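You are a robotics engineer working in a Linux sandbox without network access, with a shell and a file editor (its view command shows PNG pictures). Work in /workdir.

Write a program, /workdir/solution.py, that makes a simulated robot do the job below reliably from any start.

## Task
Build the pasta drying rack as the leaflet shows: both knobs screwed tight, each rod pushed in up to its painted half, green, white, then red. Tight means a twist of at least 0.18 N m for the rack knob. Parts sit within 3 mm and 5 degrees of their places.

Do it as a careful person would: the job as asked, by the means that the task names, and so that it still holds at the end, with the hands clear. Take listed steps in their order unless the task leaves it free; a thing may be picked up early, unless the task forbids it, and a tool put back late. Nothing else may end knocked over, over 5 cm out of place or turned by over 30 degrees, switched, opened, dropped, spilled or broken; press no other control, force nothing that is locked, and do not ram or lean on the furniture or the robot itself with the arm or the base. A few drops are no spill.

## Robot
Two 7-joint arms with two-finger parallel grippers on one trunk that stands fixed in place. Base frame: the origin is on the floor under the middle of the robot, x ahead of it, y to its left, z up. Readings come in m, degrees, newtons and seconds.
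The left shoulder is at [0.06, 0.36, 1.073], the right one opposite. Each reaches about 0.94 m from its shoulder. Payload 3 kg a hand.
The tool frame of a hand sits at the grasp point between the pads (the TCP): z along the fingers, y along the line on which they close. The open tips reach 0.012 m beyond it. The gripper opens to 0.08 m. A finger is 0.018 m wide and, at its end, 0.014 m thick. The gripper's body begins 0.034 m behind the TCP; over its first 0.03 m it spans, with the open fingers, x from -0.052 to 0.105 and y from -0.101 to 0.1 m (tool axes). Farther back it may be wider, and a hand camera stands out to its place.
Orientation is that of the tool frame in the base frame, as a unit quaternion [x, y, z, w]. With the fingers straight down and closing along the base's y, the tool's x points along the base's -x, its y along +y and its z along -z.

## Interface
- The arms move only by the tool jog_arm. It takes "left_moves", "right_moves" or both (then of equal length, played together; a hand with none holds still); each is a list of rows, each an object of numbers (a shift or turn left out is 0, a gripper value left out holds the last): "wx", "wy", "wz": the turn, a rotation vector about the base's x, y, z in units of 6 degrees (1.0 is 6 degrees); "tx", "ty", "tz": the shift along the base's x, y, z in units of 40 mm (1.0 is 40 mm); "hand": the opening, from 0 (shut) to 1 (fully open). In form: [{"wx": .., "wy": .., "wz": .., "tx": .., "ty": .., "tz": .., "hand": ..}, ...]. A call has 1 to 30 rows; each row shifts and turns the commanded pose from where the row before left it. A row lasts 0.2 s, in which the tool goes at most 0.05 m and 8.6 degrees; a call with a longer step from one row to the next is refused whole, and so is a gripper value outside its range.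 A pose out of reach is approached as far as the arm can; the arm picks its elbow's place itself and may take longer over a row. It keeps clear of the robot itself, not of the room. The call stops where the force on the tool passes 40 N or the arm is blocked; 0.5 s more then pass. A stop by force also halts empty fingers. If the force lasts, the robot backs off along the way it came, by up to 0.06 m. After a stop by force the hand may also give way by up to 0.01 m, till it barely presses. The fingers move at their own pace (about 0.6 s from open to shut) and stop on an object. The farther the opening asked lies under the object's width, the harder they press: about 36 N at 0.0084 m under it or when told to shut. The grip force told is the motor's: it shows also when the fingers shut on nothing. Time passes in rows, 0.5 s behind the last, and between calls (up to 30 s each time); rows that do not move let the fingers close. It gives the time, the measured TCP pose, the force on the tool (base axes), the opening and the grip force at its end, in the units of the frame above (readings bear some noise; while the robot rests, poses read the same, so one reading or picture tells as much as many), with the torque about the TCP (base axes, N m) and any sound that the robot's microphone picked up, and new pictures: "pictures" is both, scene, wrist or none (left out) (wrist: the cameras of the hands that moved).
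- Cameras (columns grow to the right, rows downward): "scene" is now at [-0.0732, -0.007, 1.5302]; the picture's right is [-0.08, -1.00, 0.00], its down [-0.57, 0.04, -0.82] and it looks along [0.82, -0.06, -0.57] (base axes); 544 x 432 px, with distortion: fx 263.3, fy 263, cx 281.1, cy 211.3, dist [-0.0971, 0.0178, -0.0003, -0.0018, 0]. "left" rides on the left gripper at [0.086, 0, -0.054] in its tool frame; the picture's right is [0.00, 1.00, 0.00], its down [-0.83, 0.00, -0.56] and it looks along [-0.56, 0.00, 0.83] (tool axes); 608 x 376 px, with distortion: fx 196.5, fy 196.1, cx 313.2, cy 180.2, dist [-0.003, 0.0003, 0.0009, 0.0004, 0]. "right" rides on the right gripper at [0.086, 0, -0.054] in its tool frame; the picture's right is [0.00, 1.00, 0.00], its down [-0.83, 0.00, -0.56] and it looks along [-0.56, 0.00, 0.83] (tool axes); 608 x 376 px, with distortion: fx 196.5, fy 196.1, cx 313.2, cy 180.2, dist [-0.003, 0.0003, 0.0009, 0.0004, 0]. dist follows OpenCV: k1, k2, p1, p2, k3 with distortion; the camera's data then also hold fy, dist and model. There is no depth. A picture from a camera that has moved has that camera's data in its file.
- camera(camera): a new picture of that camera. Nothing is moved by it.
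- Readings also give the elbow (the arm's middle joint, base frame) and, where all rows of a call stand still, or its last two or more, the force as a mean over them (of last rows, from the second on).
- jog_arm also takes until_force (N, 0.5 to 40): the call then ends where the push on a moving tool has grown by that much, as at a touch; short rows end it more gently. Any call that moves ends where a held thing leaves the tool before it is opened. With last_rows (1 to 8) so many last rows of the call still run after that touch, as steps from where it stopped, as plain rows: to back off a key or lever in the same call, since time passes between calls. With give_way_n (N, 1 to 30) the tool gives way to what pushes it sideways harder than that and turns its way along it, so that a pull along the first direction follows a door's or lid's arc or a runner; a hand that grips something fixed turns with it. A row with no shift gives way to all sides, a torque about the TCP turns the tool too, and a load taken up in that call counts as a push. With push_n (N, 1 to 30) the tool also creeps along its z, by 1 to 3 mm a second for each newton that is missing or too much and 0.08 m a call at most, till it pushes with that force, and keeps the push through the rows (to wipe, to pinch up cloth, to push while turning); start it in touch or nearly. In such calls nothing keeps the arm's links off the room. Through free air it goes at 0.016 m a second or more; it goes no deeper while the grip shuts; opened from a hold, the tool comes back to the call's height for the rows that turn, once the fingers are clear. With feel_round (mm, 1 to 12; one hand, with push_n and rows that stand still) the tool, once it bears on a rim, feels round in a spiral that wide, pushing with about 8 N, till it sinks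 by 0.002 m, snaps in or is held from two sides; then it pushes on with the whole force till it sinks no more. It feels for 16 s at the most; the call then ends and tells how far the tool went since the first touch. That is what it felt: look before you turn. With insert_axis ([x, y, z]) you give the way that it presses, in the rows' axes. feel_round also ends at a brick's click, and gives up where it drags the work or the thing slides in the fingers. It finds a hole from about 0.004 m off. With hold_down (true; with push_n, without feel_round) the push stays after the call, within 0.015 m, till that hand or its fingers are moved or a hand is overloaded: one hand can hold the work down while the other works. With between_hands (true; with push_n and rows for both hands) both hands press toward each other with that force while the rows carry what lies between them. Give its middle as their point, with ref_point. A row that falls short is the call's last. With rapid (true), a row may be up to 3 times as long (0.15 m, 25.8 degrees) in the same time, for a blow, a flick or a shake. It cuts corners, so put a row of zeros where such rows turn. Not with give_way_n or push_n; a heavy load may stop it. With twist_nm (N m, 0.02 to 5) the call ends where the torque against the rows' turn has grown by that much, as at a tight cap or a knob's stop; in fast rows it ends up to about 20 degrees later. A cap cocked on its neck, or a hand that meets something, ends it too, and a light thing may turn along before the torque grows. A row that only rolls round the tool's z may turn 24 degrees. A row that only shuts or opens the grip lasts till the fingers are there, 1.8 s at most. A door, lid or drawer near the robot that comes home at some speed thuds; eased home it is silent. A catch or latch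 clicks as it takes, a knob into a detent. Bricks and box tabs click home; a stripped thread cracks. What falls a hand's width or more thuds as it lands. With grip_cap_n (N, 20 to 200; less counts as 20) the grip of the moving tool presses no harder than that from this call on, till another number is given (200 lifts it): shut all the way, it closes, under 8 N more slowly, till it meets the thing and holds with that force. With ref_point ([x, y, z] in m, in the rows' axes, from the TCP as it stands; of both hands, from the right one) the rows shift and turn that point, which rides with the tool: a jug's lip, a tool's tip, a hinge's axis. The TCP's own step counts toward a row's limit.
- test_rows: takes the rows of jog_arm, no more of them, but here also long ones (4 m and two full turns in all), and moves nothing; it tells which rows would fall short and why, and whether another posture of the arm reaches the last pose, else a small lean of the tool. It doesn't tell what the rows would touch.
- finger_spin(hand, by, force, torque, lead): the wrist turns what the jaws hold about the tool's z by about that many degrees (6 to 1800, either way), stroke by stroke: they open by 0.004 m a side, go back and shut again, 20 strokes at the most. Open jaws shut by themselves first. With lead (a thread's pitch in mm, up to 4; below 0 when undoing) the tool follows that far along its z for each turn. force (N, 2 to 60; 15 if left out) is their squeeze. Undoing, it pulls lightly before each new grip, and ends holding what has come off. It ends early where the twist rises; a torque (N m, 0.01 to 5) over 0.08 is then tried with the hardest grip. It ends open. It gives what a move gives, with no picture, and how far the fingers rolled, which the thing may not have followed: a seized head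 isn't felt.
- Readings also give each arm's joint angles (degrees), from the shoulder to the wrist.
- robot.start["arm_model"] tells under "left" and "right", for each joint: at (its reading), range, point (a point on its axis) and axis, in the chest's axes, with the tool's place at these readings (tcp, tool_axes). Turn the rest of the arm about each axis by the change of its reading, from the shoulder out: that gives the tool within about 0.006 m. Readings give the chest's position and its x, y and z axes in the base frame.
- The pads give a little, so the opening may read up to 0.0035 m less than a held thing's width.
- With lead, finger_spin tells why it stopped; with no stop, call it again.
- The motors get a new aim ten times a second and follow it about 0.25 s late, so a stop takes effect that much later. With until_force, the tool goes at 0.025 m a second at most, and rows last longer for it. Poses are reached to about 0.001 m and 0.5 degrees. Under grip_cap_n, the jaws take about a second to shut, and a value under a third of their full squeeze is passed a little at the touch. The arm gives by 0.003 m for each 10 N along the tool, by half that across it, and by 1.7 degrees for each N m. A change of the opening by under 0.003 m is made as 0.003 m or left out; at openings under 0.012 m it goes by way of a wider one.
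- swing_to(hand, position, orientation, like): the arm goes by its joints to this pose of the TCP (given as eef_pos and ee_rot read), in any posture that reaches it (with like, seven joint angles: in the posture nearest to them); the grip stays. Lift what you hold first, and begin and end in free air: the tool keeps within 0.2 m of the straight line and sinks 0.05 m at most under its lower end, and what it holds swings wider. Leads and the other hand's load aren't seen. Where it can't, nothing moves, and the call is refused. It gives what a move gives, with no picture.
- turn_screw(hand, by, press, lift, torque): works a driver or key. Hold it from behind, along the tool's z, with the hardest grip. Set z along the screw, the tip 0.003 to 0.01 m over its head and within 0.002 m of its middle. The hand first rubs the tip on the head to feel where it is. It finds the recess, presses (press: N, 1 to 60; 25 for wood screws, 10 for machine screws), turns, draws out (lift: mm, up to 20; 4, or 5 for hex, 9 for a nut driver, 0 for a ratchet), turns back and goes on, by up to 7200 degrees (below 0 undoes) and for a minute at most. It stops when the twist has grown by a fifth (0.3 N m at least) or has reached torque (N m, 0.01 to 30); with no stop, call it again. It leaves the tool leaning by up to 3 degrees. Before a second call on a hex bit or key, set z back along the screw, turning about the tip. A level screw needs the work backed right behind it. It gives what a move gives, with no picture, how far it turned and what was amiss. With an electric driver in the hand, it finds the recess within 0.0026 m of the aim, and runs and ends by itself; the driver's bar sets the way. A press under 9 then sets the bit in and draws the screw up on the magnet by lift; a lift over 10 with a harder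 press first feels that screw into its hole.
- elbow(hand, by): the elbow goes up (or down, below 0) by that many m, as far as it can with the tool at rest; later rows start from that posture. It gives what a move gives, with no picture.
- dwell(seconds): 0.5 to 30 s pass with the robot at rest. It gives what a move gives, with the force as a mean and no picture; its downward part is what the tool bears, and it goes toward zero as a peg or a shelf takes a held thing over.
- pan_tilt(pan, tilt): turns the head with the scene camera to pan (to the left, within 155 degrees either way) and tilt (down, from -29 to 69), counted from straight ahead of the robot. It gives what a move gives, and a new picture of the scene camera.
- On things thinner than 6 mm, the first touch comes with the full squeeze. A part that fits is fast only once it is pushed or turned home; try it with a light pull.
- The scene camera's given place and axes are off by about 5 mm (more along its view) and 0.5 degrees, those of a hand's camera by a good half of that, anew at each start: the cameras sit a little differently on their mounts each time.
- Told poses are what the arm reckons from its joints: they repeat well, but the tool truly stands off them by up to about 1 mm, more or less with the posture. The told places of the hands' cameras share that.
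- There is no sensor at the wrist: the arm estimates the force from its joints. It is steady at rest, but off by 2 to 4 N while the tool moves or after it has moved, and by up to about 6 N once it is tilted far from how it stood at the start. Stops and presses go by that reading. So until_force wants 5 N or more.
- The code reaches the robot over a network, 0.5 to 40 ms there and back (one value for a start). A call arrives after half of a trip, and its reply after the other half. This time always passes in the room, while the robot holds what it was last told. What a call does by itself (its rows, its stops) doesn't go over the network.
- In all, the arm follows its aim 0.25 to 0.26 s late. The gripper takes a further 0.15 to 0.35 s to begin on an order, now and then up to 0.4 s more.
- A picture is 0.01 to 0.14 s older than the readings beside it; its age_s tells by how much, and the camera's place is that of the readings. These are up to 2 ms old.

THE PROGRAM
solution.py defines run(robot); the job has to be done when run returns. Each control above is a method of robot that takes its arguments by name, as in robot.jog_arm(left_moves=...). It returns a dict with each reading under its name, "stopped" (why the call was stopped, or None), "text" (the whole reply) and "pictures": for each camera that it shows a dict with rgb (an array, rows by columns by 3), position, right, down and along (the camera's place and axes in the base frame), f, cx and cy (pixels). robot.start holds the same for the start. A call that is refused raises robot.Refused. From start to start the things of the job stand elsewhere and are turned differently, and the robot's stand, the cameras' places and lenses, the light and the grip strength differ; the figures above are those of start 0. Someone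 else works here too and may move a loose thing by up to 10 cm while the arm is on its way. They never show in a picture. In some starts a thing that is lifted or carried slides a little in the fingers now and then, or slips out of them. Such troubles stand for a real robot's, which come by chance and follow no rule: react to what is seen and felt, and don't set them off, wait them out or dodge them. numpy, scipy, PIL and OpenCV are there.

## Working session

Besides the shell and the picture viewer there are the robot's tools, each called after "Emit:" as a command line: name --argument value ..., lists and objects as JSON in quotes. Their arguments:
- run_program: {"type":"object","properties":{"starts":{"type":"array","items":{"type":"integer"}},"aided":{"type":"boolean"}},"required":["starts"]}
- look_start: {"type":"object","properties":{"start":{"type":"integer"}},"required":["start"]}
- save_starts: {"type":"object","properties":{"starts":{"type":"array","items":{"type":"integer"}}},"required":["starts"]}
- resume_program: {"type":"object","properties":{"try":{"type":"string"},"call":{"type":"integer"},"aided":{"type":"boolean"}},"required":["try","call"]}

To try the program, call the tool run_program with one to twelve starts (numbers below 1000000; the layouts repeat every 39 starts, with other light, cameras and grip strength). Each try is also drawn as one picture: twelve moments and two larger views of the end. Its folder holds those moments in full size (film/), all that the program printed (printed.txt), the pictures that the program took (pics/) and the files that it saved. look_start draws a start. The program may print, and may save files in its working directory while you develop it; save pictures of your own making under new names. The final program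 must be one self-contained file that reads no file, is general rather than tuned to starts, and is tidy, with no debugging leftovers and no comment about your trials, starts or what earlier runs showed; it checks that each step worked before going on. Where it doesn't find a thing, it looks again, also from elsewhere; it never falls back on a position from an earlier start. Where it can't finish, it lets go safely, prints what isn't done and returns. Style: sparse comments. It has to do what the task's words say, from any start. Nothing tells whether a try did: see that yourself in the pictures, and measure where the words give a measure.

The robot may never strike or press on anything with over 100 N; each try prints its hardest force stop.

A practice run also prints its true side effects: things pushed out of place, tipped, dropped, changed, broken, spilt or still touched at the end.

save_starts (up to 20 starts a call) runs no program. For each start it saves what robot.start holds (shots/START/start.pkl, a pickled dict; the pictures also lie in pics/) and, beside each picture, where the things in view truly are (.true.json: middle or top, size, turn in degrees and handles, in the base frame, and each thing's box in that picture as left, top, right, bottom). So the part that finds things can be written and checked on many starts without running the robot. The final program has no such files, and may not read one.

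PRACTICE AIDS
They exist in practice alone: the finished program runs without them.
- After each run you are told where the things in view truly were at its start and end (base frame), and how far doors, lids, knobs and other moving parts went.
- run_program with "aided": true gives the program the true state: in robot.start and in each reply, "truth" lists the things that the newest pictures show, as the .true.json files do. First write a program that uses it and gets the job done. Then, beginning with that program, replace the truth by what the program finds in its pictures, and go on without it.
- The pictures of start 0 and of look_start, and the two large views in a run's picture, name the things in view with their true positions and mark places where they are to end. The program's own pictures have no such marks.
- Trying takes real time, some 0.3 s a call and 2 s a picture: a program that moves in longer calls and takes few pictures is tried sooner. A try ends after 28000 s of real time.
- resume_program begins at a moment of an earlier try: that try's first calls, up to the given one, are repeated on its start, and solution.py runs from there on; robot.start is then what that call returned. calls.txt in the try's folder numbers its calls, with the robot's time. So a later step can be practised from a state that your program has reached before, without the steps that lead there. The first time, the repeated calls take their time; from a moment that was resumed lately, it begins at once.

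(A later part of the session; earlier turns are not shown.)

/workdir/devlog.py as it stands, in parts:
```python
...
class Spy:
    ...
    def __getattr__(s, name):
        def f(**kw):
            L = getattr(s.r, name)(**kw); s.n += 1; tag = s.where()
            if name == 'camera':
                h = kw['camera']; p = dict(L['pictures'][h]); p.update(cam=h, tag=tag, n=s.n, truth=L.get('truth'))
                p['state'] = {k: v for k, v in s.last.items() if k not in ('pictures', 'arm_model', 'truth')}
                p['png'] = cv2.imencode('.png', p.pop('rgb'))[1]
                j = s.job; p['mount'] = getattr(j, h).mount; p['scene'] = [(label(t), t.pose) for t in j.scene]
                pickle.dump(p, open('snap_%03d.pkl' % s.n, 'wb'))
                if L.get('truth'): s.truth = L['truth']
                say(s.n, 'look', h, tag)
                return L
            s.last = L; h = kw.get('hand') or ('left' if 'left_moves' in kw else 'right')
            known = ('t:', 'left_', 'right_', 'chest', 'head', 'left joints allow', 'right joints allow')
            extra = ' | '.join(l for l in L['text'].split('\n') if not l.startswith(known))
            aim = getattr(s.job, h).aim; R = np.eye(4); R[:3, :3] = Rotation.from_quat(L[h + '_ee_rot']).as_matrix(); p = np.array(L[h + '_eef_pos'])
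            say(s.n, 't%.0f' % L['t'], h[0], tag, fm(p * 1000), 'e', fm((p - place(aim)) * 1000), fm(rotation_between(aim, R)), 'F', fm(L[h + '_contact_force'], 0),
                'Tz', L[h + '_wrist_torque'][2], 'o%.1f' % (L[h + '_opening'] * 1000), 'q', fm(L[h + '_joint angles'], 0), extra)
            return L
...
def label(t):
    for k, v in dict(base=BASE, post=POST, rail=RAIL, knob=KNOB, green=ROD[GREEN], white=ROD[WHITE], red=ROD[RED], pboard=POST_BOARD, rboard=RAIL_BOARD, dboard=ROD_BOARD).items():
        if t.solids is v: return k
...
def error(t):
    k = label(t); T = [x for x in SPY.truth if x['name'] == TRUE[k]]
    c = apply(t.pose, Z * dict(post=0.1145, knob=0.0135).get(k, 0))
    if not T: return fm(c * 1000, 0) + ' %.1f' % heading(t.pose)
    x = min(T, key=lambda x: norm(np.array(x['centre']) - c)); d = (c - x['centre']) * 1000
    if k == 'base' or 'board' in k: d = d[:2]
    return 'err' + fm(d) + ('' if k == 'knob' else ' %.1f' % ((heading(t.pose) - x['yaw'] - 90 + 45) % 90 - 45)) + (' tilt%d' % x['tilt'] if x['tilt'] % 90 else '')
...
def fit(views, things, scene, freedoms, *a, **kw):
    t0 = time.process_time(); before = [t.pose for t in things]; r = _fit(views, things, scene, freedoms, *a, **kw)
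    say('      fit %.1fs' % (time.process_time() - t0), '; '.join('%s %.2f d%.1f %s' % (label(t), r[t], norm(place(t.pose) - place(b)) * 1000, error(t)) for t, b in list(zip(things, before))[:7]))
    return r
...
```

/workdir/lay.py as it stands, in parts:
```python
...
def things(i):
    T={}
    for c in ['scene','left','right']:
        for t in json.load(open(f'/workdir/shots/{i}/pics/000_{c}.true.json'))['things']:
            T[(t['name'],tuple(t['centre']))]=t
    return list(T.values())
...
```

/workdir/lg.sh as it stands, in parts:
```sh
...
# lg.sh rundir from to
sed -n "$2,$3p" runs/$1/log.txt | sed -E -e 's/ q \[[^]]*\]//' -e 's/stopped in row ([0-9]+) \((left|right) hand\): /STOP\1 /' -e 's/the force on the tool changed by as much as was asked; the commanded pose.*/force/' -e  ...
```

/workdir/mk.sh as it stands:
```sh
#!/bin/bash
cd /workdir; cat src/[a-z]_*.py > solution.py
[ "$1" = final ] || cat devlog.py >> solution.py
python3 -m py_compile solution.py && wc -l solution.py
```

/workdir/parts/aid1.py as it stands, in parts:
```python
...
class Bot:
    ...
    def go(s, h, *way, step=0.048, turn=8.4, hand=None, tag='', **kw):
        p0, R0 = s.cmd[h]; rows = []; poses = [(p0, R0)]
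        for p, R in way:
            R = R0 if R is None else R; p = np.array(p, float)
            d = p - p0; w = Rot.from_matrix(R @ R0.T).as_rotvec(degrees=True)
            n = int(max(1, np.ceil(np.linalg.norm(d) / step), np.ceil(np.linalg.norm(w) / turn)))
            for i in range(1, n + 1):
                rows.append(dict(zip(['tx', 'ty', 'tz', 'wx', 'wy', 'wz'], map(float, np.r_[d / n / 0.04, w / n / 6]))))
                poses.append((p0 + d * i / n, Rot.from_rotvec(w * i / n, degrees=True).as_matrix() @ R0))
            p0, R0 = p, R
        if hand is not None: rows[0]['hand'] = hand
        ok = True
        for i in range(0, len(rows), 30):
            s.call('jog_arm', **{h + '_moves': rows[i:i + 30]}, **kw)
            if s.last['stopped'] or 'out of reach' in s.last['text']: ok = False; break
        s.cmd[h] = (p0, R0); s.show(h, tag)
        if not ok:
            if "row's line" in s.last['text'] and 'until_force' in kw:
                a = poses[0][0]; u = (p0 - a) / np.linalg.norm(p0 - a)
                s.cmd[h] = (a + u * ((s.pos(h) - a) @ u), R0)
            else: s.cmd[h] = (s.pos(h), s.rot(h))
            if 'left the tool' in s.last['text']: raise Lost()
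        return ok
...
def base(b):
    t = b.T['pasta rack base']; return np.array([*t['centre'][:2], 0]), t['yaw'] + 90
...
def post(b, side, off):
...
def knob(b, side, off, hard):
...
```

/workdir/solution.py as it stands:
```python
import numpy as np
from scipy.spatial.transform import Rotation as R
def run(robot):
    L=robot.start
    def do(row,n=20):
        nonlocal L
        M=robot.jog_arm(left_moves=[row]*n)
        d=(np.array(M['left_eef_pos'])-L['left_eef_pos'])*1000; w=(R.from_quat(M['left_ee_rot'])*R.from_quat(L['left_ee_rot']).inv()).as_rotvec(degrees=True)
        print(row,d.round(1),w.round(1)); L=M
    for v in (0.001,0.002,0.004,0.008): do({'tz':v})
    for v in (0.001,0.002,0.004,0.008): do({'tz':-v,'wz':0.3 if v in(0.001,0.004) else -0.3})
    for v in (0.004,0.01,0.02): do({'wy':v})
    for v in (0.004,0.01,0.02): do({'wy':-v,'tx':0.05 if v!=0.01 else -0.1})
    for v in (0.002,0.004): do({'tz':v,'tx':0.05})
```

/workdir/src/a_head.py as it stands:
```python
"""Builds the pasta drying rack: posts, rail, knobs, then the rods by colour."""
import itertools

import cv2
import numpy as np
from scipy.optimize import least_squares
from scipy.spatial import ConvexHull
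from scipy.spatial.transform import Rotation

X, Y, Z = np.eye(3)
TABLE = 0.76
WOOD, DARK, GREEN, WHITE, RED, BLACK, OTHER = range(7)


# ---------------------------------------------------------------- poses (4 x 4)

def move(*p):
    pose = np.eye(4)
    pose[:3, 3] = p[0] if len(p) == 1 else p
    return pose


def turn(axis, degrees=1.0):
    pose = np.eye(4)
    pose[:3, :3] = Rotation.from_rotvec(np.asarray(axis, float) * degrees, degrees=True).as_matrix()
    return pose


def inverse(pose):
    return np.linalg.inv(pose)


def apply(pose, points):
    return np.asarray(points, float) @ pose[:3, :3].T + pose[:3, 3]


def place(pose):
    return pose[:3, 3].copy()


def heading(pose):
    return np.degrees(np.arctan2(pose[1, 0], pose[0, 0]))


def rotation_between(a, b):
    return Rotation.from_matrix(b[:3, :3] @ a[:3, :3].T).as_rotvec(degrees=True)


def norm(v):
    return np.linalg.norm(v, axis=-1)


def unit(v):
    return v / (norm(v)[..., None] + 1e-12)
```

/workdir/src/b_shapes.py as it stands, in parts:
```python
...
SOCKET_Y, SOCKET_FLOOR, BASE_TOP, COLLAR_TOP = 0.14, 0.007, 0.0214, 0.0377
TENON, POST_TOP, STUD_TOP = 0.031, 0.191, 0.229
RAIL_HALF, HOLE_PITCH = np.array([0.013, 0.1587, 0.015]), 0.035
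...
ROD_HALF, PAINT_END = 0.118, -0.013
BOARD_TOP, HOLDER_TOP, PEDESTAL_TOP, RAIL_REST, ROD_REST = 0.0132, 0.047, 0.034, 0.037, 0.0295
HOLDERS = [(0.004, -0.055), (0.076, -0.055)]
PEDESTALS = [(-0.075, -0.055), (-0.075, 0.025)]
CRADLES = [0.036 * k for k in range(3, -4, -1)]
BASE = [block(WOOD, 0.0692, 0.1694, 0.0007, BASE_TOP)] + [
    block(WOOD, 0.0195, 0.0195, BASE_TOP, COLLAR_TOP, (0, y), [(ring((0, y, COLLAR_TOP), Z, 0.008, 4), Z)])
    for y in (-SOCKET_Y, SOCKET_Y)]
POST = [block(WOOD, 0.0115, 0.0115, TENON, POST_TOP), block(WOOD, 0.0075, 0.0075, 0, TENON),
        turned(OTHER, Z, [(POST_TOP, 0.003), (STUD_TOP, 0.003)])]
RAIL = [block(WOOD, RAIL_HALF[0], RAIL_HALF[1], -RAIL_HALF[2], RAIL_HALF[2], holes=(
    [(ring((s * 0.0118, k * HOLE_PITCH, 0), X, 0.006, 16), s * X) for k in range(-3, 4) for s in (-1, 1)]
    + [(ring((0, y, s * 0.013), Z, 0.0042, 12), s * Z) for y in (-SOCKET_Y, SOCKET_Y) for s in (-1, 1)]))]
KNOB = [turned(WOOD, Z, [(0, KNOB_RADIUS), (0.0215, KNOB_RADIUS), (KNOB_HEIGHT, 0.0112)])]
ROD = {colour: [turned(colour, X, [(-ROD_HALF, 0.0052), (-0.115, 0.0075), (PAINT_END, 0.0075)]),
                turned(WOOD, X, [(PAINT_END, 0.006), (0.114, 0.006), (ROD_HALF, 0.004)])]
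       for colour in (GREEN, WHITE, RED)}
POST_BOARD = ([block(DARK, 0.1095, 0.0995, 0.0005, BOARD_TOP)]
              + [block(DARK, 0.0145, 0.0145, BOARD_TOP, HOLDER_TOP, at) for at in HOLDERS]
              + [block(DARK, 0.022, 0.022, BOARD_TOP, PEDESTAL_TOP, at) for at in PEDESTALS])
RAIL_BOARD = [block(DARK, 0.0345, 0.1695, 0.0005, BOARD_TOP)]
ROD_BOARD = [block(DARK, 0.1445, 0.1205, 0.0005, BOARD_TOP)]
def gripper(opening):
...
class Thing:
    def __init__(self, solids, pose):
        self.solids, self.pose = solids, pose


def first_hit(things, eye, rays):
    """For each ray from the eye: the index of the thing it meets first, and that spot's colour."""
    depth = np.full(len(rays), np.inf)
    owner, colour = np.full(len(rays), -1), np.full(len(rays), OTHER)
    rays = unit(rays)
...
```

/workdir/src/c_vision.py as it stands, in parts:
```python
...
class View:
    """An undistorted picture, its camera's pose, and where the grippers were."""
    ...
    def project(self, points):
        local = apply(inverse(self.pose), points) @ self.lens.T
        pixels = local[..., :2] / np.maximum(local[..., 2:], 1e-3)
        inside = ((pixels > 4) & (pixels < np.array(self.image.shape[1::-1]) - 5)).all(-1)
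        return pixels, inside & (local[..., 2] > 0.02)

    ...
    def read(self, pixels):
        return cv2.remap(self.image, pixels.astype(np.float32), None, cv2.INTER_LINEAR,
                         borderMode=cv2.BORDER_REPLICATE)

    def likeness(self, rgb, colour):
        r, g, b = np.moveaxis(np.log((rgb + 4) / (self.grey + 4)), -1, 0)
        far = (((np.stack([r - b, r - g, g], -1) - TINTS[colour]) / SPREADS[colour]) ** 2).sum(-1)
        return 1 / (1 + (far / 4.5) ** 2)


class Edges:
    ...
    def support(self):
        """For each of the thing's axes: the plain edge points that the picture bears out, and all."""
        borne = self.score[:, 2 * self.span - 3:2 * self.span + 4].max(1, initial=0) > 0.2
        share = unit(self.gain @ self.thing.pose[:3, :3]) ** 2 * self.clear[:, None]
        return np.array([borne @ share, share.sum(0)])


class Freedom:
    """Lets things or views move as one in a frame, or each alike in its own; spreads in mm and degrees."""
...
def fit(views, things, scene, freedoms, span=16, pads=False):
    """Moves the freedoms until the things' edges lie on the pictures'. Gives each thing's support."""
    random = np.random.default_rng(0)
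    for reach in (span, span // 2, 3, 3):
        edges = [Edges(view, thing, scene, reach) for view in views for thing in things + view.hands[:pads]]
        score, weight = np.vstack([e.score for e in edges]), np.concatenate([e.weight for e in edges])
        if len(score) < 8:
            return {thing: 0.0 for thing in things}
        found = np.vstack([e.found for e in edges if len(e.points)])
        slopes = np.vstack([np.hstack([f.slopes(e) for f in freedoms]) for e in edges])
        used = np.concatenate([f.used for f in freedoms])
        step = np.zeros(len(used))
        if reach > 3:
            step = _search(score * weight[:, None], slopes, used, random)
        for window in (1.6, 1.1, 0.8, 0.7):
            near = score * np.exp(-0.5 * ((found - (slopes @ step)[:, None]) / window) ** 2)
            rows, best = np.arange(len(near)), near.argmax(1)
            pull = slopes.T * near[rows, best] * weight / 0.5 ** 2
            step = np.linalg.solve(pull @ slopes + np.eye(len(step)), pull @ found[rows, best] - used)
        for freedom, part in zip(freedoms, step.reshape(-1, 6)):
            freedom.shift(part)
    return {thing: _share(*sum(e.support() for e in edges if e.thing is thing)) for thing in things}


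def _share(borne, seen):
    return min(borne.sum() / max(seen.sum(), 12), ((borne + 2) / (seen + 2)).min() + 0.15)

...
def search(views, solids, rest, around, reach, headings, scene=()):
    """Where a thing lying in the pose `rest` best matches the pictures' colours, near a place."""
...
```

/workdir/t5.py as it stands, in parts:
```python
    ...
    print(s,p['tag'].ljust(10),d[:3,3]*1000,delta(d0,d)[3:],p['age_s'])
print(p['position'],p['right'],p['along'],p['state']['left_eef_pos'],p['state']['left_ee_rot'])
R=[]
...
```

Emit:
run_program --starts '[0]' --aided true

```text
start 0: the program ran to its end; ended at 73 s after 16 calls; force stops 0; side effects: none; picture: runs/012_start0/film.png
truly, at the start (base frame, m): rack post middle [0.739, 0.298, 0.89], turned -90.0 degrees; rack post middle [0.811, 0.298, 0.89], turned -90.0 degrees; rack rail middle [0.682, 0.033, 0.797], turned -90.0 degrees; green drying rod middle [0.715, -0.21, 0.79], turned -91.0 degrees; green drying rod middle [0.712, -0.352, 0.79], turned -91.0 degrees; white drying rod middle [0.715, -0.174, 0.79], turned -91.0 degrees; white drying rod middle [0.714, -0.282, 0.79], turned -91.0 degrees; white drying rod middle [0.712, -0.39, 0.79], turned -91.0 degrees; red drying rod middle [0.714, -0.246, 0.79], turned -91.0 degrees; red drying rod middle [0.713, -0.318, 0.79], turned -91.0 degrees; rack knob middle [0.66, 0.378, 0.807], turned -90.0 degrees; rack knob middle [0.66, 0.298, 0.807], turned -90.0 degrees; rail board middle [0.682, 0.033, 0.771], turned -90.0 degrees; pasta rack base middle [0.82, 0.033, 0.779], turned -90.0 degrees; post board middle [0.735, 0.353, 0.783], turned -90.0 degrees; rod board middle [0.714, -0.281, 0.774], turned -91.0 degrees
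truly, at the end (base frame, m): rack post middle [0.739, 0.298, 0.89], turned -90.0 degrees; rack post middle [0.811, 0.298, 0.89], turned -90.0 degrees; rack rail middle [0.682, 0.033, 0.797], turned -90.0 degrees; green drying rod middle [0.715, -0.21, 0.79], turned -91.0 degrees; green drying rod middle [0.712, -0.352, 0.79], turned -91.0 degrees; white drying rod middle [0.715, -0.174, 0.79], turned -91.0 degrees; white drying rod middle [0.714, -0.282, 0.79], turned -91.0 degrees; white drying rod middle [0.712, -0.39, 0.79], turned -91.0 degrees; red drying rod middle [0.714, -0.246, 0.79], turned -91.0 degrees; red drying rod middle [0.713, -0.318, 0.79], turned -91.0 degrees; rack knob middle [0.66, 0.378, 0.807], turned -90.0 degrees; rack knob middle [0.66, 0.298, 0.807], turned -90.0 degrees; rail board middle [0.682, 0.033, 0.771], turned -90.0 degrees; pasta rack base middle [0.82, 0.033, 0.779], turned -90.0 degrees; post board middle [0.735, 0.353, 0.783], turned -90.0 degrees; rod board middle [0.714, -0.281, 0.774], turned -91.0 degrees
{'tz': 0.001} [0.  0.1 0.1] [0. 0. 0.]
{'tz': 0.002} [-0.2  0.2  1.8] [0. 0. 0.]
{'tz': 0.004} [ 0.2 -0.1  4.1] [0. 0. 0.]
{'tz': 0.008} [ 0.2 -0.3  6.6] [0. 0. 0.]
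{'tz': -0.001, 'wz': 0.3} [0.2 0.3 0.1] [ 0.  -0.1 36.1]
{'tz': -0.002, 'wz': -0.3} [-0.3 -0.5 -2.5] [ -0.    0.1 -35.8]
{'tz': -0.004, 'wz': 0.3} [ 0.3  0.5 -4. ] [ 0.   0.  35.8]
{'tz': -0.008, 'wz': -0.3} [-0.3  0.2 -6.3] [ -0.    0.1 -35.9]
{'wy': 0.004} [0. 0. 0.] [0. 0. 0.]
{'wy': 0.01} [ 0.1 -0.1  0.2] [ 0.1  1.5 -0.5]
{'wy': 0.02} [-0.2  0.   0.1] [-0.3  2.5  0.5]
{'wy': -0.004, 'tx': 0.05} [40.6  0.   0.3] [ 0.  -0.5  0. ]
{'wy': -0.01, 'tx': -0.1} [-80.7   0.4  -0.2] [ 0.1 -1.5 -0.2]
{'wy': -0.02, 'tx': 0.05} [40.3 -0.3  0.1] [-0.1 -2.3  0. ]
{'tz': 0.002, 'tx': 0.05} [39.9 -0.2  1.5] [0. 0. 0.]
{'tz': 0.004, 'tx': 0.05} [40.1  0.   4.2] [0. 0. 0.]
```

```bash
cd /workdir
python3 - <<'E'
import re
s=open('src/a_head.py').read()
s=s.replace("from scipy.optimize import least_squares\n","")
s=s.replace('''def norm(v):''','''def raised(pose, height):
    return move(0, 0, height) @ pose


def level(pose):
    return move(place(pose)) @ turn(Z, heading(pose))


def halfway(a, b):
    return move((place(a) + place(b)) / 2) @ turn(rotation_between(a, b) / 2) @ move(-place(a)) @ a


def norm(v):''')
open('src/a_head.py','w').write(s)
s=open('src/b_shapes.py').read()
s=s.replace("(POST_TOP, 0.003), (STUD_TOP, 0.003)","(POST_TOP, 0.004), (STUD_TOP, 0.004)")
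s=s.replace('''        self.solids, self.pose = solids, pose
''','''        self.solids, self.pose = solids, pose

    def distance(self, pose):
        """How far its farthest corner is from where it would be in another pose."""
        corners = np.vstack([solid.edges[:, 0] for solid in self.solids])
        return norm(apply(pose, corners) - apply(self.pose, corners)).max()
''')
open('src/b_shapes.py','w').write(s)
s=open('src/c_vision.py').read()
s=s.replace('''lie on the pictures'. Gives each thing's support."""''','''lie on the pictures'. Gives the share that does."""''')
s=s.replace("return {thing: 0.0 for thing in things}","return 0.0")
s=s.replace('''    return {thing: _share(*sum(e.support() for e in edges if e.thing is thing)) for thing in things}


def _share(borne, seen):
''','''    borne, seen = sum(e.support() for e in edges)
''')
open('src/c_vision.py','w').write(s)
E
cat > src/d_arm.py <<'E'


# ---------------------------------------------------------------- arms

class Failed(Exception):
    """A step did not work out and may be tried again."""


def tool_pose(position, yaw=0, lean=0, side=0):
    """Fingers down, then leaning their tips forward and to the left, then turned about the vertical."""
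    return move(position) @ turn(Z, yaw) @ turn(X, side) @ turn(Y, 180 - lean)


class Arm:
    def __init__(self, job, name, side):
        self.job, self.name, self.side = job, name, side
        self.shoulder = np.array([0.06, 0.36 * side, 1.073])
        self.rest = tool_pose((0.48, 0.45 * side, 1.1))
        self.aim = self.pose
        self.sag = np.zeros(6)
        self.held = self.grip = self.origin = None
        self.grey = np.array([140, 143, 150], np.float32)
        picture = job.state['pictures'][name]
        camera = move(picture['position'])
        camera[:3, :3] = np.array([picture['right'], picture['down'], picture['along']]).T
        self.mount = inverse(self.pose) @ camera

    @property
    def pose(self):
        pose = move(self.job.state[self.name + '_eef_pos'])
        pose[:3, :3] = Rotation.from_quat(self.job.state[self.name + '_ee_rot']).as_matrix()
        return pose

    @property
    def opening(self):
        return self.job.state[self.name + '_opening']

    def spare(self, *poses):
        """How much reach is left at the farthest of these poses."""
        def left_over(pose):
            wrist = apply(pose, -0.207 * Z) - self.shoulder
            along = wrist @ pose[:3, 2]
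            return 0.716 - np.hypot(along, norm(wrist - along * pose[:3, 2]) - 0.088)
        return min(map(left_over, poses))

    def choose(self, holds, poses):
        """The first hold on a part that reaches all its poses with ease, else the one that reaches best."""
        return max(holds, key=lambda hold: min(0.012, self.spare(*(pose @ hold for pose in poses))))

    def bearing(self, point):
        return np.degrees(np.arctan2(*(point - self.shoulder)[1::-1]))

    def exact(self, pose):
        """The aim that ends at this pose, given how the arm has lately stood off its aims."""
        return move(place(pose) - self.sag[:3]) @ turn(-self.sag[3:]) @ move(-place(pose)) @ pose

    def rows(self, poses, step=0.048, spin=8.4):
        rows = []
        for pose in poses:
            shift, rotation = place(pose) - place(self.aim), rotation_between(self.aim, pose)
            count = int(np.ceil(max(norm(shift) / step, norm(rotation) / spin, 1)))
            values = np.r_[shift / 0.04, rotation / 6] / count
            rows += [dict(zip(('tx', 'ty', 'tz', 'wx', 'wy', 'wz'), values.tolist())) for _ in range(count)]
            self.aim = pose
        return rows

    def call(self, name, **arguments):
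        try:
            reply = self.job.state = getattr(self.job.robot, name)(**arguments)
        except self.job.robot.Refused as refusal:
            self.aim = self.pose
            raise Failed(f'the {self.name} arm refused: {refusal}')
        if self.held:
            self.held.pose = self.pose @ self.grip
        return reply

    def jog(self, rows, **options):
        """Plays rows. False if they ended at the touch or twist that was asked for."""
        for first in range(0, len(rows), 30):
            reply = self.call('jog_arm', **{self.name + '_moves': rows[first:first + 30]}, **options)
            short = 'out of reach' in reply['text']
            if reply['stopped'] or short:
                self.aim = self.pose
                if 'left the tool' in reply['text']:
                    self.held = None
                    raise Failed('a part slipped out of the fingers')
                if short or 'asked' not in reply['text']:
                    raise Failed(f"the {self.name} arm {'fell short' if short else 'was stopped'}")
                return False
        return True

    def go(self, *poses, step=0.048, spin=8.4, opening=None, **options):
        rows = self.rows(poses, step, spin)
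        if opening is not None:
            rows[0]['hand'] = opening / 0.08
        if not self.jog(rows, **options):
            return False
        off = np.r_[place(self.pose) - place(self.aim), rotation_between(self.aim, self.pose)]
        limit = np.repeat([0.0012, 0.35], 3)
        self.sag += 0.3 * (np.clip(off, -limit, limit) - self.sag)
        return True

    def bring(self, *poses, **options):
        """Moves the held part through poses of its own."""
        return self.go(*(self.exact(pose @ inverse(self.grip)) for pose in poses), **options)

    def slide(self, shift, **options):
        return self.go(move(shift) @ self.aim, **options)

    def press(self, shift, force, step=0.004):
        """Goes straight on until it touches. True if it did."""
        start = self.aim
        if self.slide(shift, step=step, until_force=force):
            return False
        self.aim = move(unit(shift) * ((place(self.pose) - place(start)) @ unit(shift))) @ start
        return True

    def fingers(self, opening):
        self.jog([{'hand': opening / 0.08}])

    def release(self, opening):
        self.held = None
        self.fingers(opening)

    def park(self):
        """Goes up and back to its resting place."""
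        x, y, z = place(self.aim)
        if norm(place(self.aim) - place(self.rest)) > 0.01:
            self.go(move(max(min(0.6 - x, 0), -0.08), 0, max(1.08 - z, 0)) @ self.aim, self.rest)

    def withdraw(self):
        """Backs out of whatever it was at, parks, and takes up its plain posture."""
        if not self.held:
            self.fingers(min(self.opening + 0.008, 0.08))
            way = -0.04 * self.aim[:3, 2]
        elif self.held.solids in ROD.values():
            way = -0.13 * self.held.pose[:3, 0] * (self.aim[0, 3] > 0.6)
        else:
            way = 0.07 * Z
        for motion in (lambda: self.slide(way, step=0.02), self.park):
            with contextlib.suppress(Failed):
                motion()
        angles = self.job.state[self.name + '_joint angles']
        if max(abs(angles[2]), abs(angles[4])) > 45 and norm(place(self.pose) - place(self.rest)) < 0.15:
            self.call('swing_to', hand=self.name, position=place(self.rest).tolist(), like=[0, -20, 0, 135, 0, 60, 0],
                      orientation=Rotation.from_matrix(self.rest[:3, :3]).as_quat().tolist())
            self.aim = self.pose

    def look(self):
        picture = self.job.robot.camera(camera=self.name)['pictures'][self.name]
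        arms = sorted(self.job.arms, key=lambda arm: arm is not self)
        hands = [Thing(gripper(arm.opening), arm.pose) for arm in arms]
        view = View(picture, self.pose @ self.mount, hands, self.grey)
        self.grey = view.grey
        return view
E
sed -i 's/^import itertools/import contextlib\nimport itertools/' src/a_head.py
cat > src/e_job.py <<'E'


# ---------------------------------------------------------------- the job

SEEN, FAINT = 0.5, 0.35
ROD_ORDER = [GREEN] * 2 + [WHITE] * 3 + [RED] * 2
NUDGES = [np.array([x, y, 0]) * 0.003 for x, y in ((0, 0), (0, 0), (1, 0), (-1, 0), (0, 1), (0, -1))]
THREAD_PITCH, THREAD_LENGTH, KNOB_GRIP = 0.00125, 0.0075, 0.018
RAIL_HOLD = tool_pose((0, HOLE_PITCH / 2, 0.009), 90, -35)


def carry_along(group, pose):
    change = pose @ inverse(group[0].pose)
    for thing in group:
        thing.pose = change @ thing.pose


class Job:
    def __init__(self, robot):
        self.robot, self.state = robot, robot.start
        self.arms = self.left, self.right = Arm(self, 'left', 1), Arm(self, 'right', -1)
        self.base = Thing(BASE, move(0, 0, TABLE))
        self.boards = [Thing(solids, move(0, 0, TABLE)) for solids in (POST_BOARD, ROD_BOARD, RAIL_BOARD)]
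        self.posts = [Thing(POST, move(*at, TABLE + HOLDER_TOP - TENON)) for at in HOLDERS]
        self.knobs = [Thing(KNOB, move(*at, TABLE + PEDESTAL_TOP)) for at in PEDESTALS]
        self.rail = Thing(RAIL, move(0, 0, TABLE + RAIL_REST))
        self.rods = []
        self.rack = [self.base]
        self.groups = [self.rack, [self.boards[0], *self.posts, *self.knobs], [self.boards[1]], [self.boards[2], self.rail]]
        self.last_overview = None, None

    @property
    def scene(self):
        return [self.base, *self.boards, self.rail, *self.posts, *self.knobs, *self.rods]

    def regroup(self, part, group=None):
        for other in self.groups:
            if part in other:
                other.remove(part)
        if group is not None:
            group.append(part)

    def socket(self, side):
        return self.base.pose @ move(0, side * SOCKET_Y, SOCKET_FLOOR)

    def rail_seat(self):
        return self.base.pose @ move(0, 0, SOCKET_FLOOR + POST_TOP + RAIL_HALF[2])

    def knob_seat(self, side):
        return self.rail_seat() @ move(0, side * SOCKET_Y, RAIL_HALF[2])

    def rod_seat(self, hole):
        return self.rail_seat() @ move(0, (3 - hole) * HOLE_PITCH, 0)

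    # ---- finding things

    def align(self, views, group, spreads, span=16, frame=None, need=SEEN):
        """Fits a group as one piece. Keeps the result only if the pictures bear it out."""
        before = group[0].pose
        if fit(views, group, self.scene, [Freedom(group, spreads, before if frame is None else frame)], span) > need:
            return True
        carry_along(group, before)
        return False

    def track(self, views, group, *fitting, **options):
        """Like align, but averages with what was known if the group has not moved."""
        before = group[0].pose
        seen = self.align(views, group, *fitting, **options)
        if group[0].distance(before) < 0.003:
            carry_along(group, halfway(before, group[0].pose))
        return seen

    def find(self, views, group, around, reach):
        """Searches the table for a group that stands on its first member."""
        lead = group[0]
        before = lead.pose
        in_the_way = [self.base] if lead.solids is RAIL_BOARD else []
        for _, pose in search(views, lead.solids, move(0, 0, TABLE), around, reach, range(-30, 31, 3), in_the_way)[:3]:
            carry_along(group, pose)
            if self.align(views, group, (8, 12, 0, 0, 0, 1.5), 20, need=FAINT if lead.solids is ROD_BOARD else SEEN):
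                return True
        carry_along(group, before)
        return False

    def survey(self):
        """Finds the kit, and from several sides of it how the hand cameras sit on their mounts."""
        left, right = self.arms
        right.go(tool_pose((0.56, -0.25, 1.1), 10), opening=0.08)
        left.go(tool_pose((0.6, 0.2, 1.1)), opening=0.08)
        shots = {arm: [arm.look()] for arm in self.arms}
        for views in shots.values():
            fit(views, [], [], [Freedom(views, (2.5, 2.5, 5, 0, 0, 0))], 12, pads=True)
        self.keep_mounts(shots)
        missing = self.groups
        for y in (None, 0.35, 0.05):
            if y is not None:
                left.go(tool_pose((0.58, y, 1.16)))
                shots[left].append(left.look())
            missing = [g for g in missing if not self.find(shots[left] + shots[right], g, (0.78, 0.1), 0.5)]
            if not missing:
                break
        else:
            raise Failed('the kit was not found')
        for arm, at, yaw, lean in ((left, (-0.16, 0.12, 0.3), -50, 12), (right, (-0.2, -0.26, 0.27), 50, 15),
                                   (right, (-0.24, -0.36, 0.24), -10, 10), (left, (-0.17, 0.03, 0.26), 45, 10)):
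            arm.go(tool_pose(place(self.base.pose) + at, yaw, lean))
            shots[arm].append(arm.look())
        views = shots[left] + shots[right]
        self.read_rods(shots[right])
        freedoms = ([Freedom(own, (1.5, 1.5, 2, 0.25, 0.25, 0.25)) for own in shots.values()]
                    + [Freedom(group, (3, 3, 0, 0, 0, 0.5), group[0].pose) for group in self.groups]
                    + [Freedom([self.rail], (1, 2, 0, 0, 0, 0.3))]
                    + [Freedom([view], (0.3, 0.3, 0.3, 0.05, 0.05, 0.05)) for view in views])
        if fit(views, [t for t in self.scene if t not in self.knobs], self.scene, freedoms, 8, pads=True) < SEEN:
            raise Failed('the pictures of the kit do not agree')
        for own in freedoms[-len(views):]:
            own.shift(-own.used)
        self.keep_mounts(shots)
        right.park()

    @staticmethod
    def keep_mounts(shots):
        for arm, views in shots.items():
            arm.mount = inverse(views[0].hands[0].pose) @ views[0].pose

    def read_rods(self, views):
        """Tells the rods in the cradles by the colour of their painted halves."""
        group = self.groups[2]
        self.align(views, group[:1], (4, 4, 0, 0, 0, 1), need=FAINT)
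        rods = []
        for y in CRADLES:
            pose = group[0].pose @ move(0, y, ROD_REST)
            paint, rgb = apply(pose, np.outer(np.linspace(-0.1, -0.03, 8), X)), []
            for view in views:
                pixels, inside = view.project(paint)
                inside &= first_hit(view.hands, place(view.pose), paint - place(view.pose))[0] < 0
                rgb.append(view.read(pixels[None])[0][inside])
            colour = max(ROD, key=lambda c: sum(view.likeness(seen, c).sum() for view, seen in zip(views, rgb)))
            rods.append(Thing(ROD[colour], pose))
        if any(sum(rod.solids is ROD[c] for rod in rods) != ROD_ORDER.count(c) for c in ROD):
            raise Failed('the colours of the rods are not clear')
        self.rods = group[1:] = rods

    def overview(self):
        """Looks at the rack and the parts on its left from above."""
        if self.last_overview[0] is not self.state:
            self.right.park()
            self.left.go(tool_pose(place(self.base.pose) + (-0.19, 0.12, 0.32), 0, 24))
            self.last_overview = self.state, [self.left.look()]
            self.see_rack(self.last_overview[1])
        return self.last_overview[1]

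    def see_rack(self, views):
        if not (self.track(views, self.rack, (3, 3, 0, 0, 0, 1)) or self.align(views, self.rack, (12, 12, 0, 0, 0, 4), 28)
                or self.find(views, self.rack, place(self.base.pose), 0.14)):
            raise Failed('the rack is not to be seen')

    def locate(self, views, part):
        """Makes sure of where a part lies before going for it."""
        for group in self.groups:
            if part in group and (self.align(views, group, (4, 4, 0, 0, 0, 1.5))
                                  or self.find(views, group, place(group[0].pose), 0.14)):
                return
        if not self.align(views, [part], (6, 6, 0, 0, 0, 3), 24):
            raise Failed('a part is not to be seen')

    # ---- handling parts

    def pick(self, arm, part, hold, opening, width, spreads, above, need=SEEN):
        """Comes down on a part, looking once more just before, and grips it."""
        for _ in range(3):
            before = part.pose
            arm.go(move(apply(part.pose, above) - place(part.pose)) @ part.pose @ hold, opening=opening)
            if not self.track([arm.look()], [part], spreads, 24, need=need):
                raise Failed('a part is not where it was')
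            if part.distance(before) < 0.005:
                break
        arm.go(arm.exact(part.pose @ move(above / 2) @ hold), arm.exact(part.pose @ hold), step=0.0125)
        arm.fingers(0)
        if abs(arm.opening - width) > 0.003:
            raise Failed('the grip missed')
        off = inverse(part.pose @ hold) @ arm.pose
        arm.grip = inverse(hold @ move(off[0, 3], 0, off[2, 3]) @ turn(Y, rotation_between(np.eye(4), off)[1]))
        arm.held, arm.origin = part, part.pose
        self.regroup(part)

    def see_grip(self, arm, views):
        """Measures how the part lies in the fingers now."""
        part = arm.held
        if not any(self.track(views, [part], spreads, span, arm.pose, FAINT if part in self.rods else SEEN)
                   for spreads, span in (((4, 0.3, 4, 0.2, 2, 0.2), 20), ((12, 0.5, 12, 0.5, 8, 0.5), 40))):
            raise Failed('the held part cannot be made out')
        arm.grip = inverse(arm.pose) @ part.pose

    def put_down(self, arm, seat, rim, measure):
        """Lowers the held part into its seat, trying about it if it lands on the rim."""
        part = arm.held
        for nudge in NUDGES:
            measure()
            arm.bring(move(nudge + (rim + 0.012) * Z) @ seat(), step=0.02)
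            start = arm.aim
            for force in (6, 9):
                arm.press((seat()[2, 3] - part.pose[2, 3] - 0.005) * Z, force)
                left_over = part.pose[2, 3] - seat()[2, 3]
                if left_over < 0.003:
                    return
                if left_over > rim - 0.006:
                    break
            arm.go(start, step=0.015)
        raise Failed('a part does not go in')

    def confirm(self, views, part, seat, spreads):
        """Checks that a part sits at its place, and from then on counts it to the rack."""
        part.pose = seat
        if not self.align(views, [part], spreads) or part.distance(seat) > 0.004:
            raise Failed('a part does not sit at its place')
        part.pose = seat
        self.regroup(part, self.rack)

    # ---- base, posts and rail

    def draw_base_near(self):
        """Draws the base by its collar toward the robot until the rail can be set on it."""
        arm = self.left
        lacking = lambda: 0.004 - arm.spare(raised(self.rail_seat(), 0.046) @ RAIL_HOLD)
        hold = tool_pose((0, SOCKET_Y, COLLAR_TOP + 0.001), -180, -15)
        if lacking() < 0.003:
            return
        way = [tool_pose(place(self.base.pose) + at, yaw, lean)
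               for at, yaw, lean in (((-0.2, 0.06, 0.32), -60, 0), ((-0.14, 0.06, 0.3), -180, -15))]
        arm.go(*way, opening=0.056)
        for _ in range(3):
            arm.go(self.base.pose @ move(-0.02, -0.02, 0.1) @ hold)
            self.see_rack([arm.look()])
            if lacking() < 0.003:
                break
            arm.go(*(arm.exact(raised(self.base.pose @ hold, z)) for z in (0.03, 0)), step=0.02)
            arm.fingers(0)
            if abs(arm.opening - 0.039) > 0.004:
                raise Failed('the grip missed the collar')
            self.base.pose = move(place(self.base.pose) - 1.05 * lacking() * X)
            arm.go(arm.exact(self.base.pose @ hold), step=0.004, spin=1)
            arm.fingers(0.056)
            arm.slide(0.03 * Z)
        arm.go(*way[::-1])
        if lacking() > 0.004:
            raise Failed('the base stays out of reach')

    def set_post(self, post, side):
        arm = self.left
        seat = lambda: self.socket(side)
        if not arm.held:
            self.locate(self.overview(), post)
            holds = [tool_pose((0, 0, POST_TOP + 0.017), yaw, lean) for yaw, lean in ((-15, 15), (-20, 22), (-30, 29), (-38, 36))]
            hold = arm.choose(holds, [post.pose, raised(post.pose, 0.075), seat(), raised(seat(), 0.045)])
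            arm.go(move(-0.06, 0, 0.08) @ post.pose @ hold, opening=0.04)
            self.pick(arm, post, hold, 0.04, 0.0073, (4, 4, 0, 0, 0, 1), 0.05 * Z)
            arm.slide(0.075 * Z, step=0.015)
            self.see_grip(arm, [arm.look()])
            arm.bring(move(-0.03, -0.07, seat()[2, 3] + 0.075 - post.pose[2, 3]) @ level(post.pose))

        def measure():
            lean = np.degrees(np.arccos(-arm.grip[2, 2]))
            arm.bring(move(-0.004 * max(lean - 15, 0), 0, 0.07) @ seat())
            views = [arm.look()]
            self.see_grip(arm, views)
            self.see_rack(views)
            arm.bring(move(-0.015, 0, 0.055) @ seat())
        self.put_down(arm, seat, TENON, measure)
        arm.release(0.04)
        arm.slide(0.05 * Z - 0.03 * X, step=0.02)
        self.confirm(self.overview(), post, seat(), (1, 1, 8, 0.3, 0.3, 1))

    def set_rail(self):
        arm, eye, rail = self.left, self.right, self.rail
        if not arm.held:
            self.locate(self.overview(), rail)
            arm.go(tool_pose(place(rail.pose) + 0.24 * Z - 0.03 * X, 45), rail.pose @ tool_pose(0.15 * Z, 90), opening=0.048)
            self.pick(arm, rail, RAIL_HOLD, 0.048, 0.026, (3, 4, 0, 0, 0, 1), 0.08 * Z)
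            arm.slide(0.05 * Z, step=0.0125)
            self.see_grip(arm, [arm.look()])
        arm.bring(move(-0.14, 0, 0.065) @ self.rail_seat(), move(-0.03, 0, 0.06) @ self.rail_seat())
        eye.go(self.base.pose @ tool_pose((-0.15, -0.26, 0.32), 45, 40))

        def measure():
            arm.bring(raised(self.rail_seat(), 0.046))
            views = [arm.look(), eye.look()]
            self.see_rack(views)
            self.see_grip(arm, views)
            fit(views, self.rack + [rail], self.scene,
                [Freedom(self.rack, (1, 1, 0, 0, 0, 0.3), self.base.pose), Freedom([rail], (1, 0.3, 1, 0.1, 0.3, 0.1), arm.pose),
                 Freedom(views[1:], (1.5, 1.5, 1.5, 0.15, 0.15, 0.15))], 8)
            arm.grip = inverse(arm.pose) @ rail.pose
        self.put_down(arm, self.rail_seat, 0.034, measure)
        arm.release(0.048)
        at = place(arm.aim)
        arm.go(move(-0.01, 0.01, 0.06) @ arm.aim, tool_pose(at + [-0.15, 0.1, 0.09], 45))
        self.confirm(self.overview(), rail, self.rail_seat(), (1, 1, 8, 1.5, 0.3, 0.3))

    # ---- knobs

    def start_knob(self, knob, side):
        """Sets a knob on its stud and gives it the first turn."""
        arm = self.left
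        seat = lambda yaw=0: raised(self.knob_seat(side), THREAD_LENGTH) @ turn(Z, yaw)
        ahead = arm.bearing(place(seat())) - heading(seat())
        if not arm.held:
            self.locate(self.overview(), knob)
            holds = [tool_pose(KNOB_GRIP * Z, 0, lean) for lean in (0, 12, 22, 30, 38)]
            hold = arm.choose(holds, [raised(seat(ahead + yaw), 0.015) for yaw in (-25, 25)])
            knob.pose = move(place(knob.pose)) @ turn(Z, -1.5 * np.degrees(np.arccos(-hold[2, 2])))
            arm.go(move(-0.02, 0.02, 0.18) @ knob.pose @ hold, opening=0.056)
            self.pick(arm, knob, hold, 0.056, 0.031, (4, 4, 0, 0, 0, 0), 0.05 * Z)
            arm.slide(0.04 * Z, step=0.01)
            arm.slide(0.2 * Z)
        arm.bring(move(-0.06, 0, 0.035) @ seat(ahead), raised(seat(ahead), 0.015))
        views = [arm.look()]
        self.see_grip(arm, views)
        self.see_rack(views)
        arm.bring(raised(seat(ahead + 25), 0.008), step=0.01)
        arm.press(-0.013 * Z, 5, 0.002)
        arm.go(*(move(place(knob.pose)) @ turn(Z, -yaw) @ move(-place(knob.pose)) @ arm.aim for yaw in (25, 50)))
        arm.release(0.048)
        arm.slide(0.045 * Z - 0.03 * X, step=0.02)
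        knob.pose = seat()
        self.regroup(knob, self.rack)

    def sweep(self, arm, side):
        """The widest swing of a hand about a stud: its size, the lean and the yaw it begins at."""
        centre = apply(self.knob_seat(side), (KNOB_GRIP + THREAD_LENGTH) * Z)
        sweeps = [(0, 0, 0)]
        for lean in (0, 15, 25, 35, 45):
            yaws = [yaw for yaw in arm.bearing(centre) + arm.side * np.arange(-80 if lean else -170, 81, 2)
                    if arm.spare(tool_pose(centre, yaw, lean)) > 0.007
                    and (lean <= 25 or side * (yaw - heading(self.base.pose)) < 55)]
            if yaws:
                sweeps.append((np.ptp(yaws), lean, max(yaws)))
        return max(sweeps, key=lambda sweep: sweep[0] - sweep[1])

    def knob_gap(self, arm, knob, side):
        """Looks how far a knob stands above the rail."""
        at = place(self.knob_seat(side))
        arm.go(move(at) @ turn(Z, arm.bearing(at)) @ tool_pose((-0.07, 0, 0.075), 0, 25), opening=0.048)
        views = [arm.look()]
        self.regroup(knob)
        self.see_rack(views)
        knob.pose = raised(self.knob_seat(side), THREAD_LENGTH / 2)
        if not self.align(views, [knob], (0.3, 0.3, 4, 0, 0, 0)):
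            raise Failed('a knob is not on its stud')
        self.regroup(knob, self.rack)
        return knob.pose[2, 3] - self.knob_seat(side)[2, 3]

    def set_knob(self, knob, side):
        if knob not in self.rack:
            self.start_knob(knob, side)
        arm = max(self.arms, key=lambda arm: self.sweep(arm, side)[0] + 20 * arm.side)
        (self.right if arm is self.left else self.left).park()
        gap = self.knob_gap(arm, knob, side)
        size, lean, first = self.sweep(arm, side)
        turned = stops = 0

        def at(yaw):
            height = max(gap - THREAD_PITCH * (turned // 360), 0)
            return tool_pose(apply(self.knob_seat(side), (KNOB_GRIP + height) * Z) - arm.sag[:3], yaw, lean)

        def stroke(size, spin, twist):
            """Turns the knob, then opens and swings back. Gives how far it got."""
            arm.fingers(0)
            if abs(arm.opening - 0.031) > 0.003:
                raise Failed('the grip missed the knob')
            start = arm.aim
            about = lambda yaw: move(place(start)) @ turn(Z, -yaw) @ move(-place(start)) @ start
            if not arm.jog(arm.rows([about(size / 2), about(size)], spin=spin), twist_nm=twist):
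                size = size / 2 - rotation_between(about(size / 2), arm.pose)[2]
            back = arm.rows([move(place(at(0)) - place(arm.aim)) @ arm.aim, at(first - size / 2), at(first)], spin=20)
            arm.jog([{'hand': 0.6}] + back, rapid=True)
            return size
        arm.go(raised(at(first - size / 2), 0.035), at(first - size / 2), at(first), step=0.02)
        while stops < 2 and turned < 360 * (gap + 0.002) / THREAD_PITCH:
            got = stroke(size, 8.4, 0.3)
            turned += got
            stops = 0 if got == size else stops + 1 if got < 30 else 1
        for _ in range(2):
            stroke(16, 2, 0.45)
        arm.go(at(first - size / 2), move(-0.01, 0, 0.035) @ at(first - size / 2))
        if self.knob_gap(arm, knob, side) > 0.0015:
            raise Failed('a knob is not down yet')
        knob.pose = self.knob_seat(side)

    # ---- rods

    def plan_rod(self, rod, hole):
        """The arm, hold and rolls about the rod at the board and at the hole that reach both best."""
        def merit(plan):
            arm, hold, before, after = plan
            spare = arm.spare(level(rod.pose) @ turn(X, before) @ hold, self.rod_seat(hole) @ turn(X, after) @ hold)
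            return min(spare, 0.02) - 0.003 * (arm is self.left) + 0.05 * hold[0, 3] - 0.00005 * (after - before)
        rolls = [(self.right, 0, roll) for roll in (0, 20, 40, 55)] + [(self.left, roll, 0) for roll in (0, -14)]
        return max(((arm, tool_pose((PAINT_END - back, 0, 0.0035), 0, 20), before, after)
                    for arm, before, after in rolls for back in (0.055, 0.07, 0.088)), key=merit)

    def fetch_rod(self, rod, hole):
        arm, hold, before, after = self.plan_rod(rod, hole)
        (self.right if arm is self.left else self.left).park()
        rod.pose = level(rod.pose) @ turn(X, before)
        x, y, _ = place(self.base.pose)
        grip = rod.pose @ hold
        arm.go(move(x - 0.22 - arm.aim[0, 3], 0, 1.04 - arm.aim[2, 3]) @ arm.aim,
               move(x - 0.22 - grip[0, 3], 0, 0.16) @ grip, opening=0.023)
        if rod not in self.groups[2]:
            self.locate([arm.look()], rod)
        self.pick(arm, rod, hold, 0.023, 0.014, (4, 3, 0, 0, 0, 1), 0.07 * Z, FAINT)
        arm.slide(0.04 * Z, step=0.012)
        self.see_grip(arm, [arm.look()])
        self.roll = after
        arm.bring(move(min(x - 0.19 - rod.pose[0, 3], 0), 0, 0.11) @ rod.pose)
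        return arm

    def set_rod(self, hole):
        rod = self.rod_for[hole]
        arm = next((arm for arm in self.arms if arm.held), None) or self.fetch_rod(rod, hole)
        seat = lambda back=0: self.rod_seat(hole) @ move(-back, 0, 0) @ turn(X, self.roll)
        clear = ROD_HALF + RAIL_HALF[0] + 0.01
        arm.bring(raised(seat(clear + 0.03), 0.045))
        for nudge in NUDGES:
            arm.bring(seat(clear))
            views = [arm.look()]
            self.see_grip(arm, views)
            self.see_rack(views)
            aside = move(self.base.pose[:3, :3] @ np.roll(nudge, 1))
            arm.bring(aside @ seat(clear - 0.004), aside @ seat(clear - 0.023), step=0.005)
            before = self.base.pose
            seen = self.align([arm.look()], self.rack, (5, 2, 0, 0.1, 2, 2), 24)
            pushed = norm(place(self.rod_seat(hole)) - apply(before @ inverse(self.base.pose), place(self.rod_seat(hole))))
            carry_along(self.rack, before)
            if seen and pushed < 0.004:
                break
        else:
            raise Failed('a rod does not go in')
        arm.bring(seat(0.012), step=0.015)
        arm.bring(seat(-0.002), step=0.004)
        arm.release(0.02)
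        self.regroup(rod, self.rack)
        up = seat()[:3, 2]
        arm.go(move(0.04 * up) @ arm.aim, move(place(arm.aim) + [-0.06, 0, 0.07]) @ tool_pose((0, 0, 0), 0, 20, self.roll / 2), step=0.03)
        self.rod_gap([arm.look()], hole)

    def rod_gap(self, views, hole):
        """How far a rod's painted half stands off the rail."""
        rod = self.rod_for[hole]
        self.regroup(rod)
        self.see_rack(views)
        rod.pose = self.rod_seat(hole)
        if not any(self.align(views, [rod], (spread, 0.3, 0.3, 0, 0.3, 0.3), span, need=FAINT) for spread, span in ((3, 12), (25, 40))):
            raise Failed('a rod is not in its hole')
        self.regroup(rod, self.rack)
        return -(inverse(self.rod_seat(hole)) @ rod.pose)[0, 3]

    # ---- the whole

    def attempt(self, step, *arguments):
        for again in range(4):
            try:
                for arm in self.arms if again else ():
                    arm.withdraw()
                step(*arguments)
                return True
            except Failed as trouble:
                print('Trouble:', trouble)
        return False

    def build(self):
        if not self.attempt(self.survey):
            return
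        self.rod_for = sorted(self.rods, key=lambda rod: (ROD_ORDER.index(rod.solids[0].colour), -rod.pose[1, 3]))
        steps = [(self.draw_base_near,), (self.set_post, self.posts[0], -1), (self.set_post, self.posts[1], 1), (self.set_rail,),
                 (self.set_knob, self.knobs[1], -1), (self.set_knob, self.knobs[0], 1)] + [(self.set_rod, hole) for hole in range(7)]
        for step in steps:
            if not self.attempt(*step):
                print('Not done:', step[0].__name__)
                break
        for arm in self.arms:
            arm.park()
E
cat > src/x_run.py <<'E'


def run(robot):
    Job(robot).build()
E
python3 - <<'E'
s=open('/workdir/devlog.py').read()
s=s.replace("""'; '.join('%s %.2f d%.1f %s' % (label(t), r[t], norm(place(t.pose) - place(b)) * 1000, error(t)) for t, b in list(zip(things, before))[:7]))""",
"""'%.2f' % r, '; '.join('%s d%.1f %s' % (label(t), t.distance(b) * 1000, error(t)) for t, b in list(zip(things, before)) if t is things[0] or label(t) == 'rail' or len(views) > 3 and 'board' in label(t)))""")
open('/workdir/devlog.py','w').write(s)
E
./mk.sh
```

```text
1118 solution.py
```

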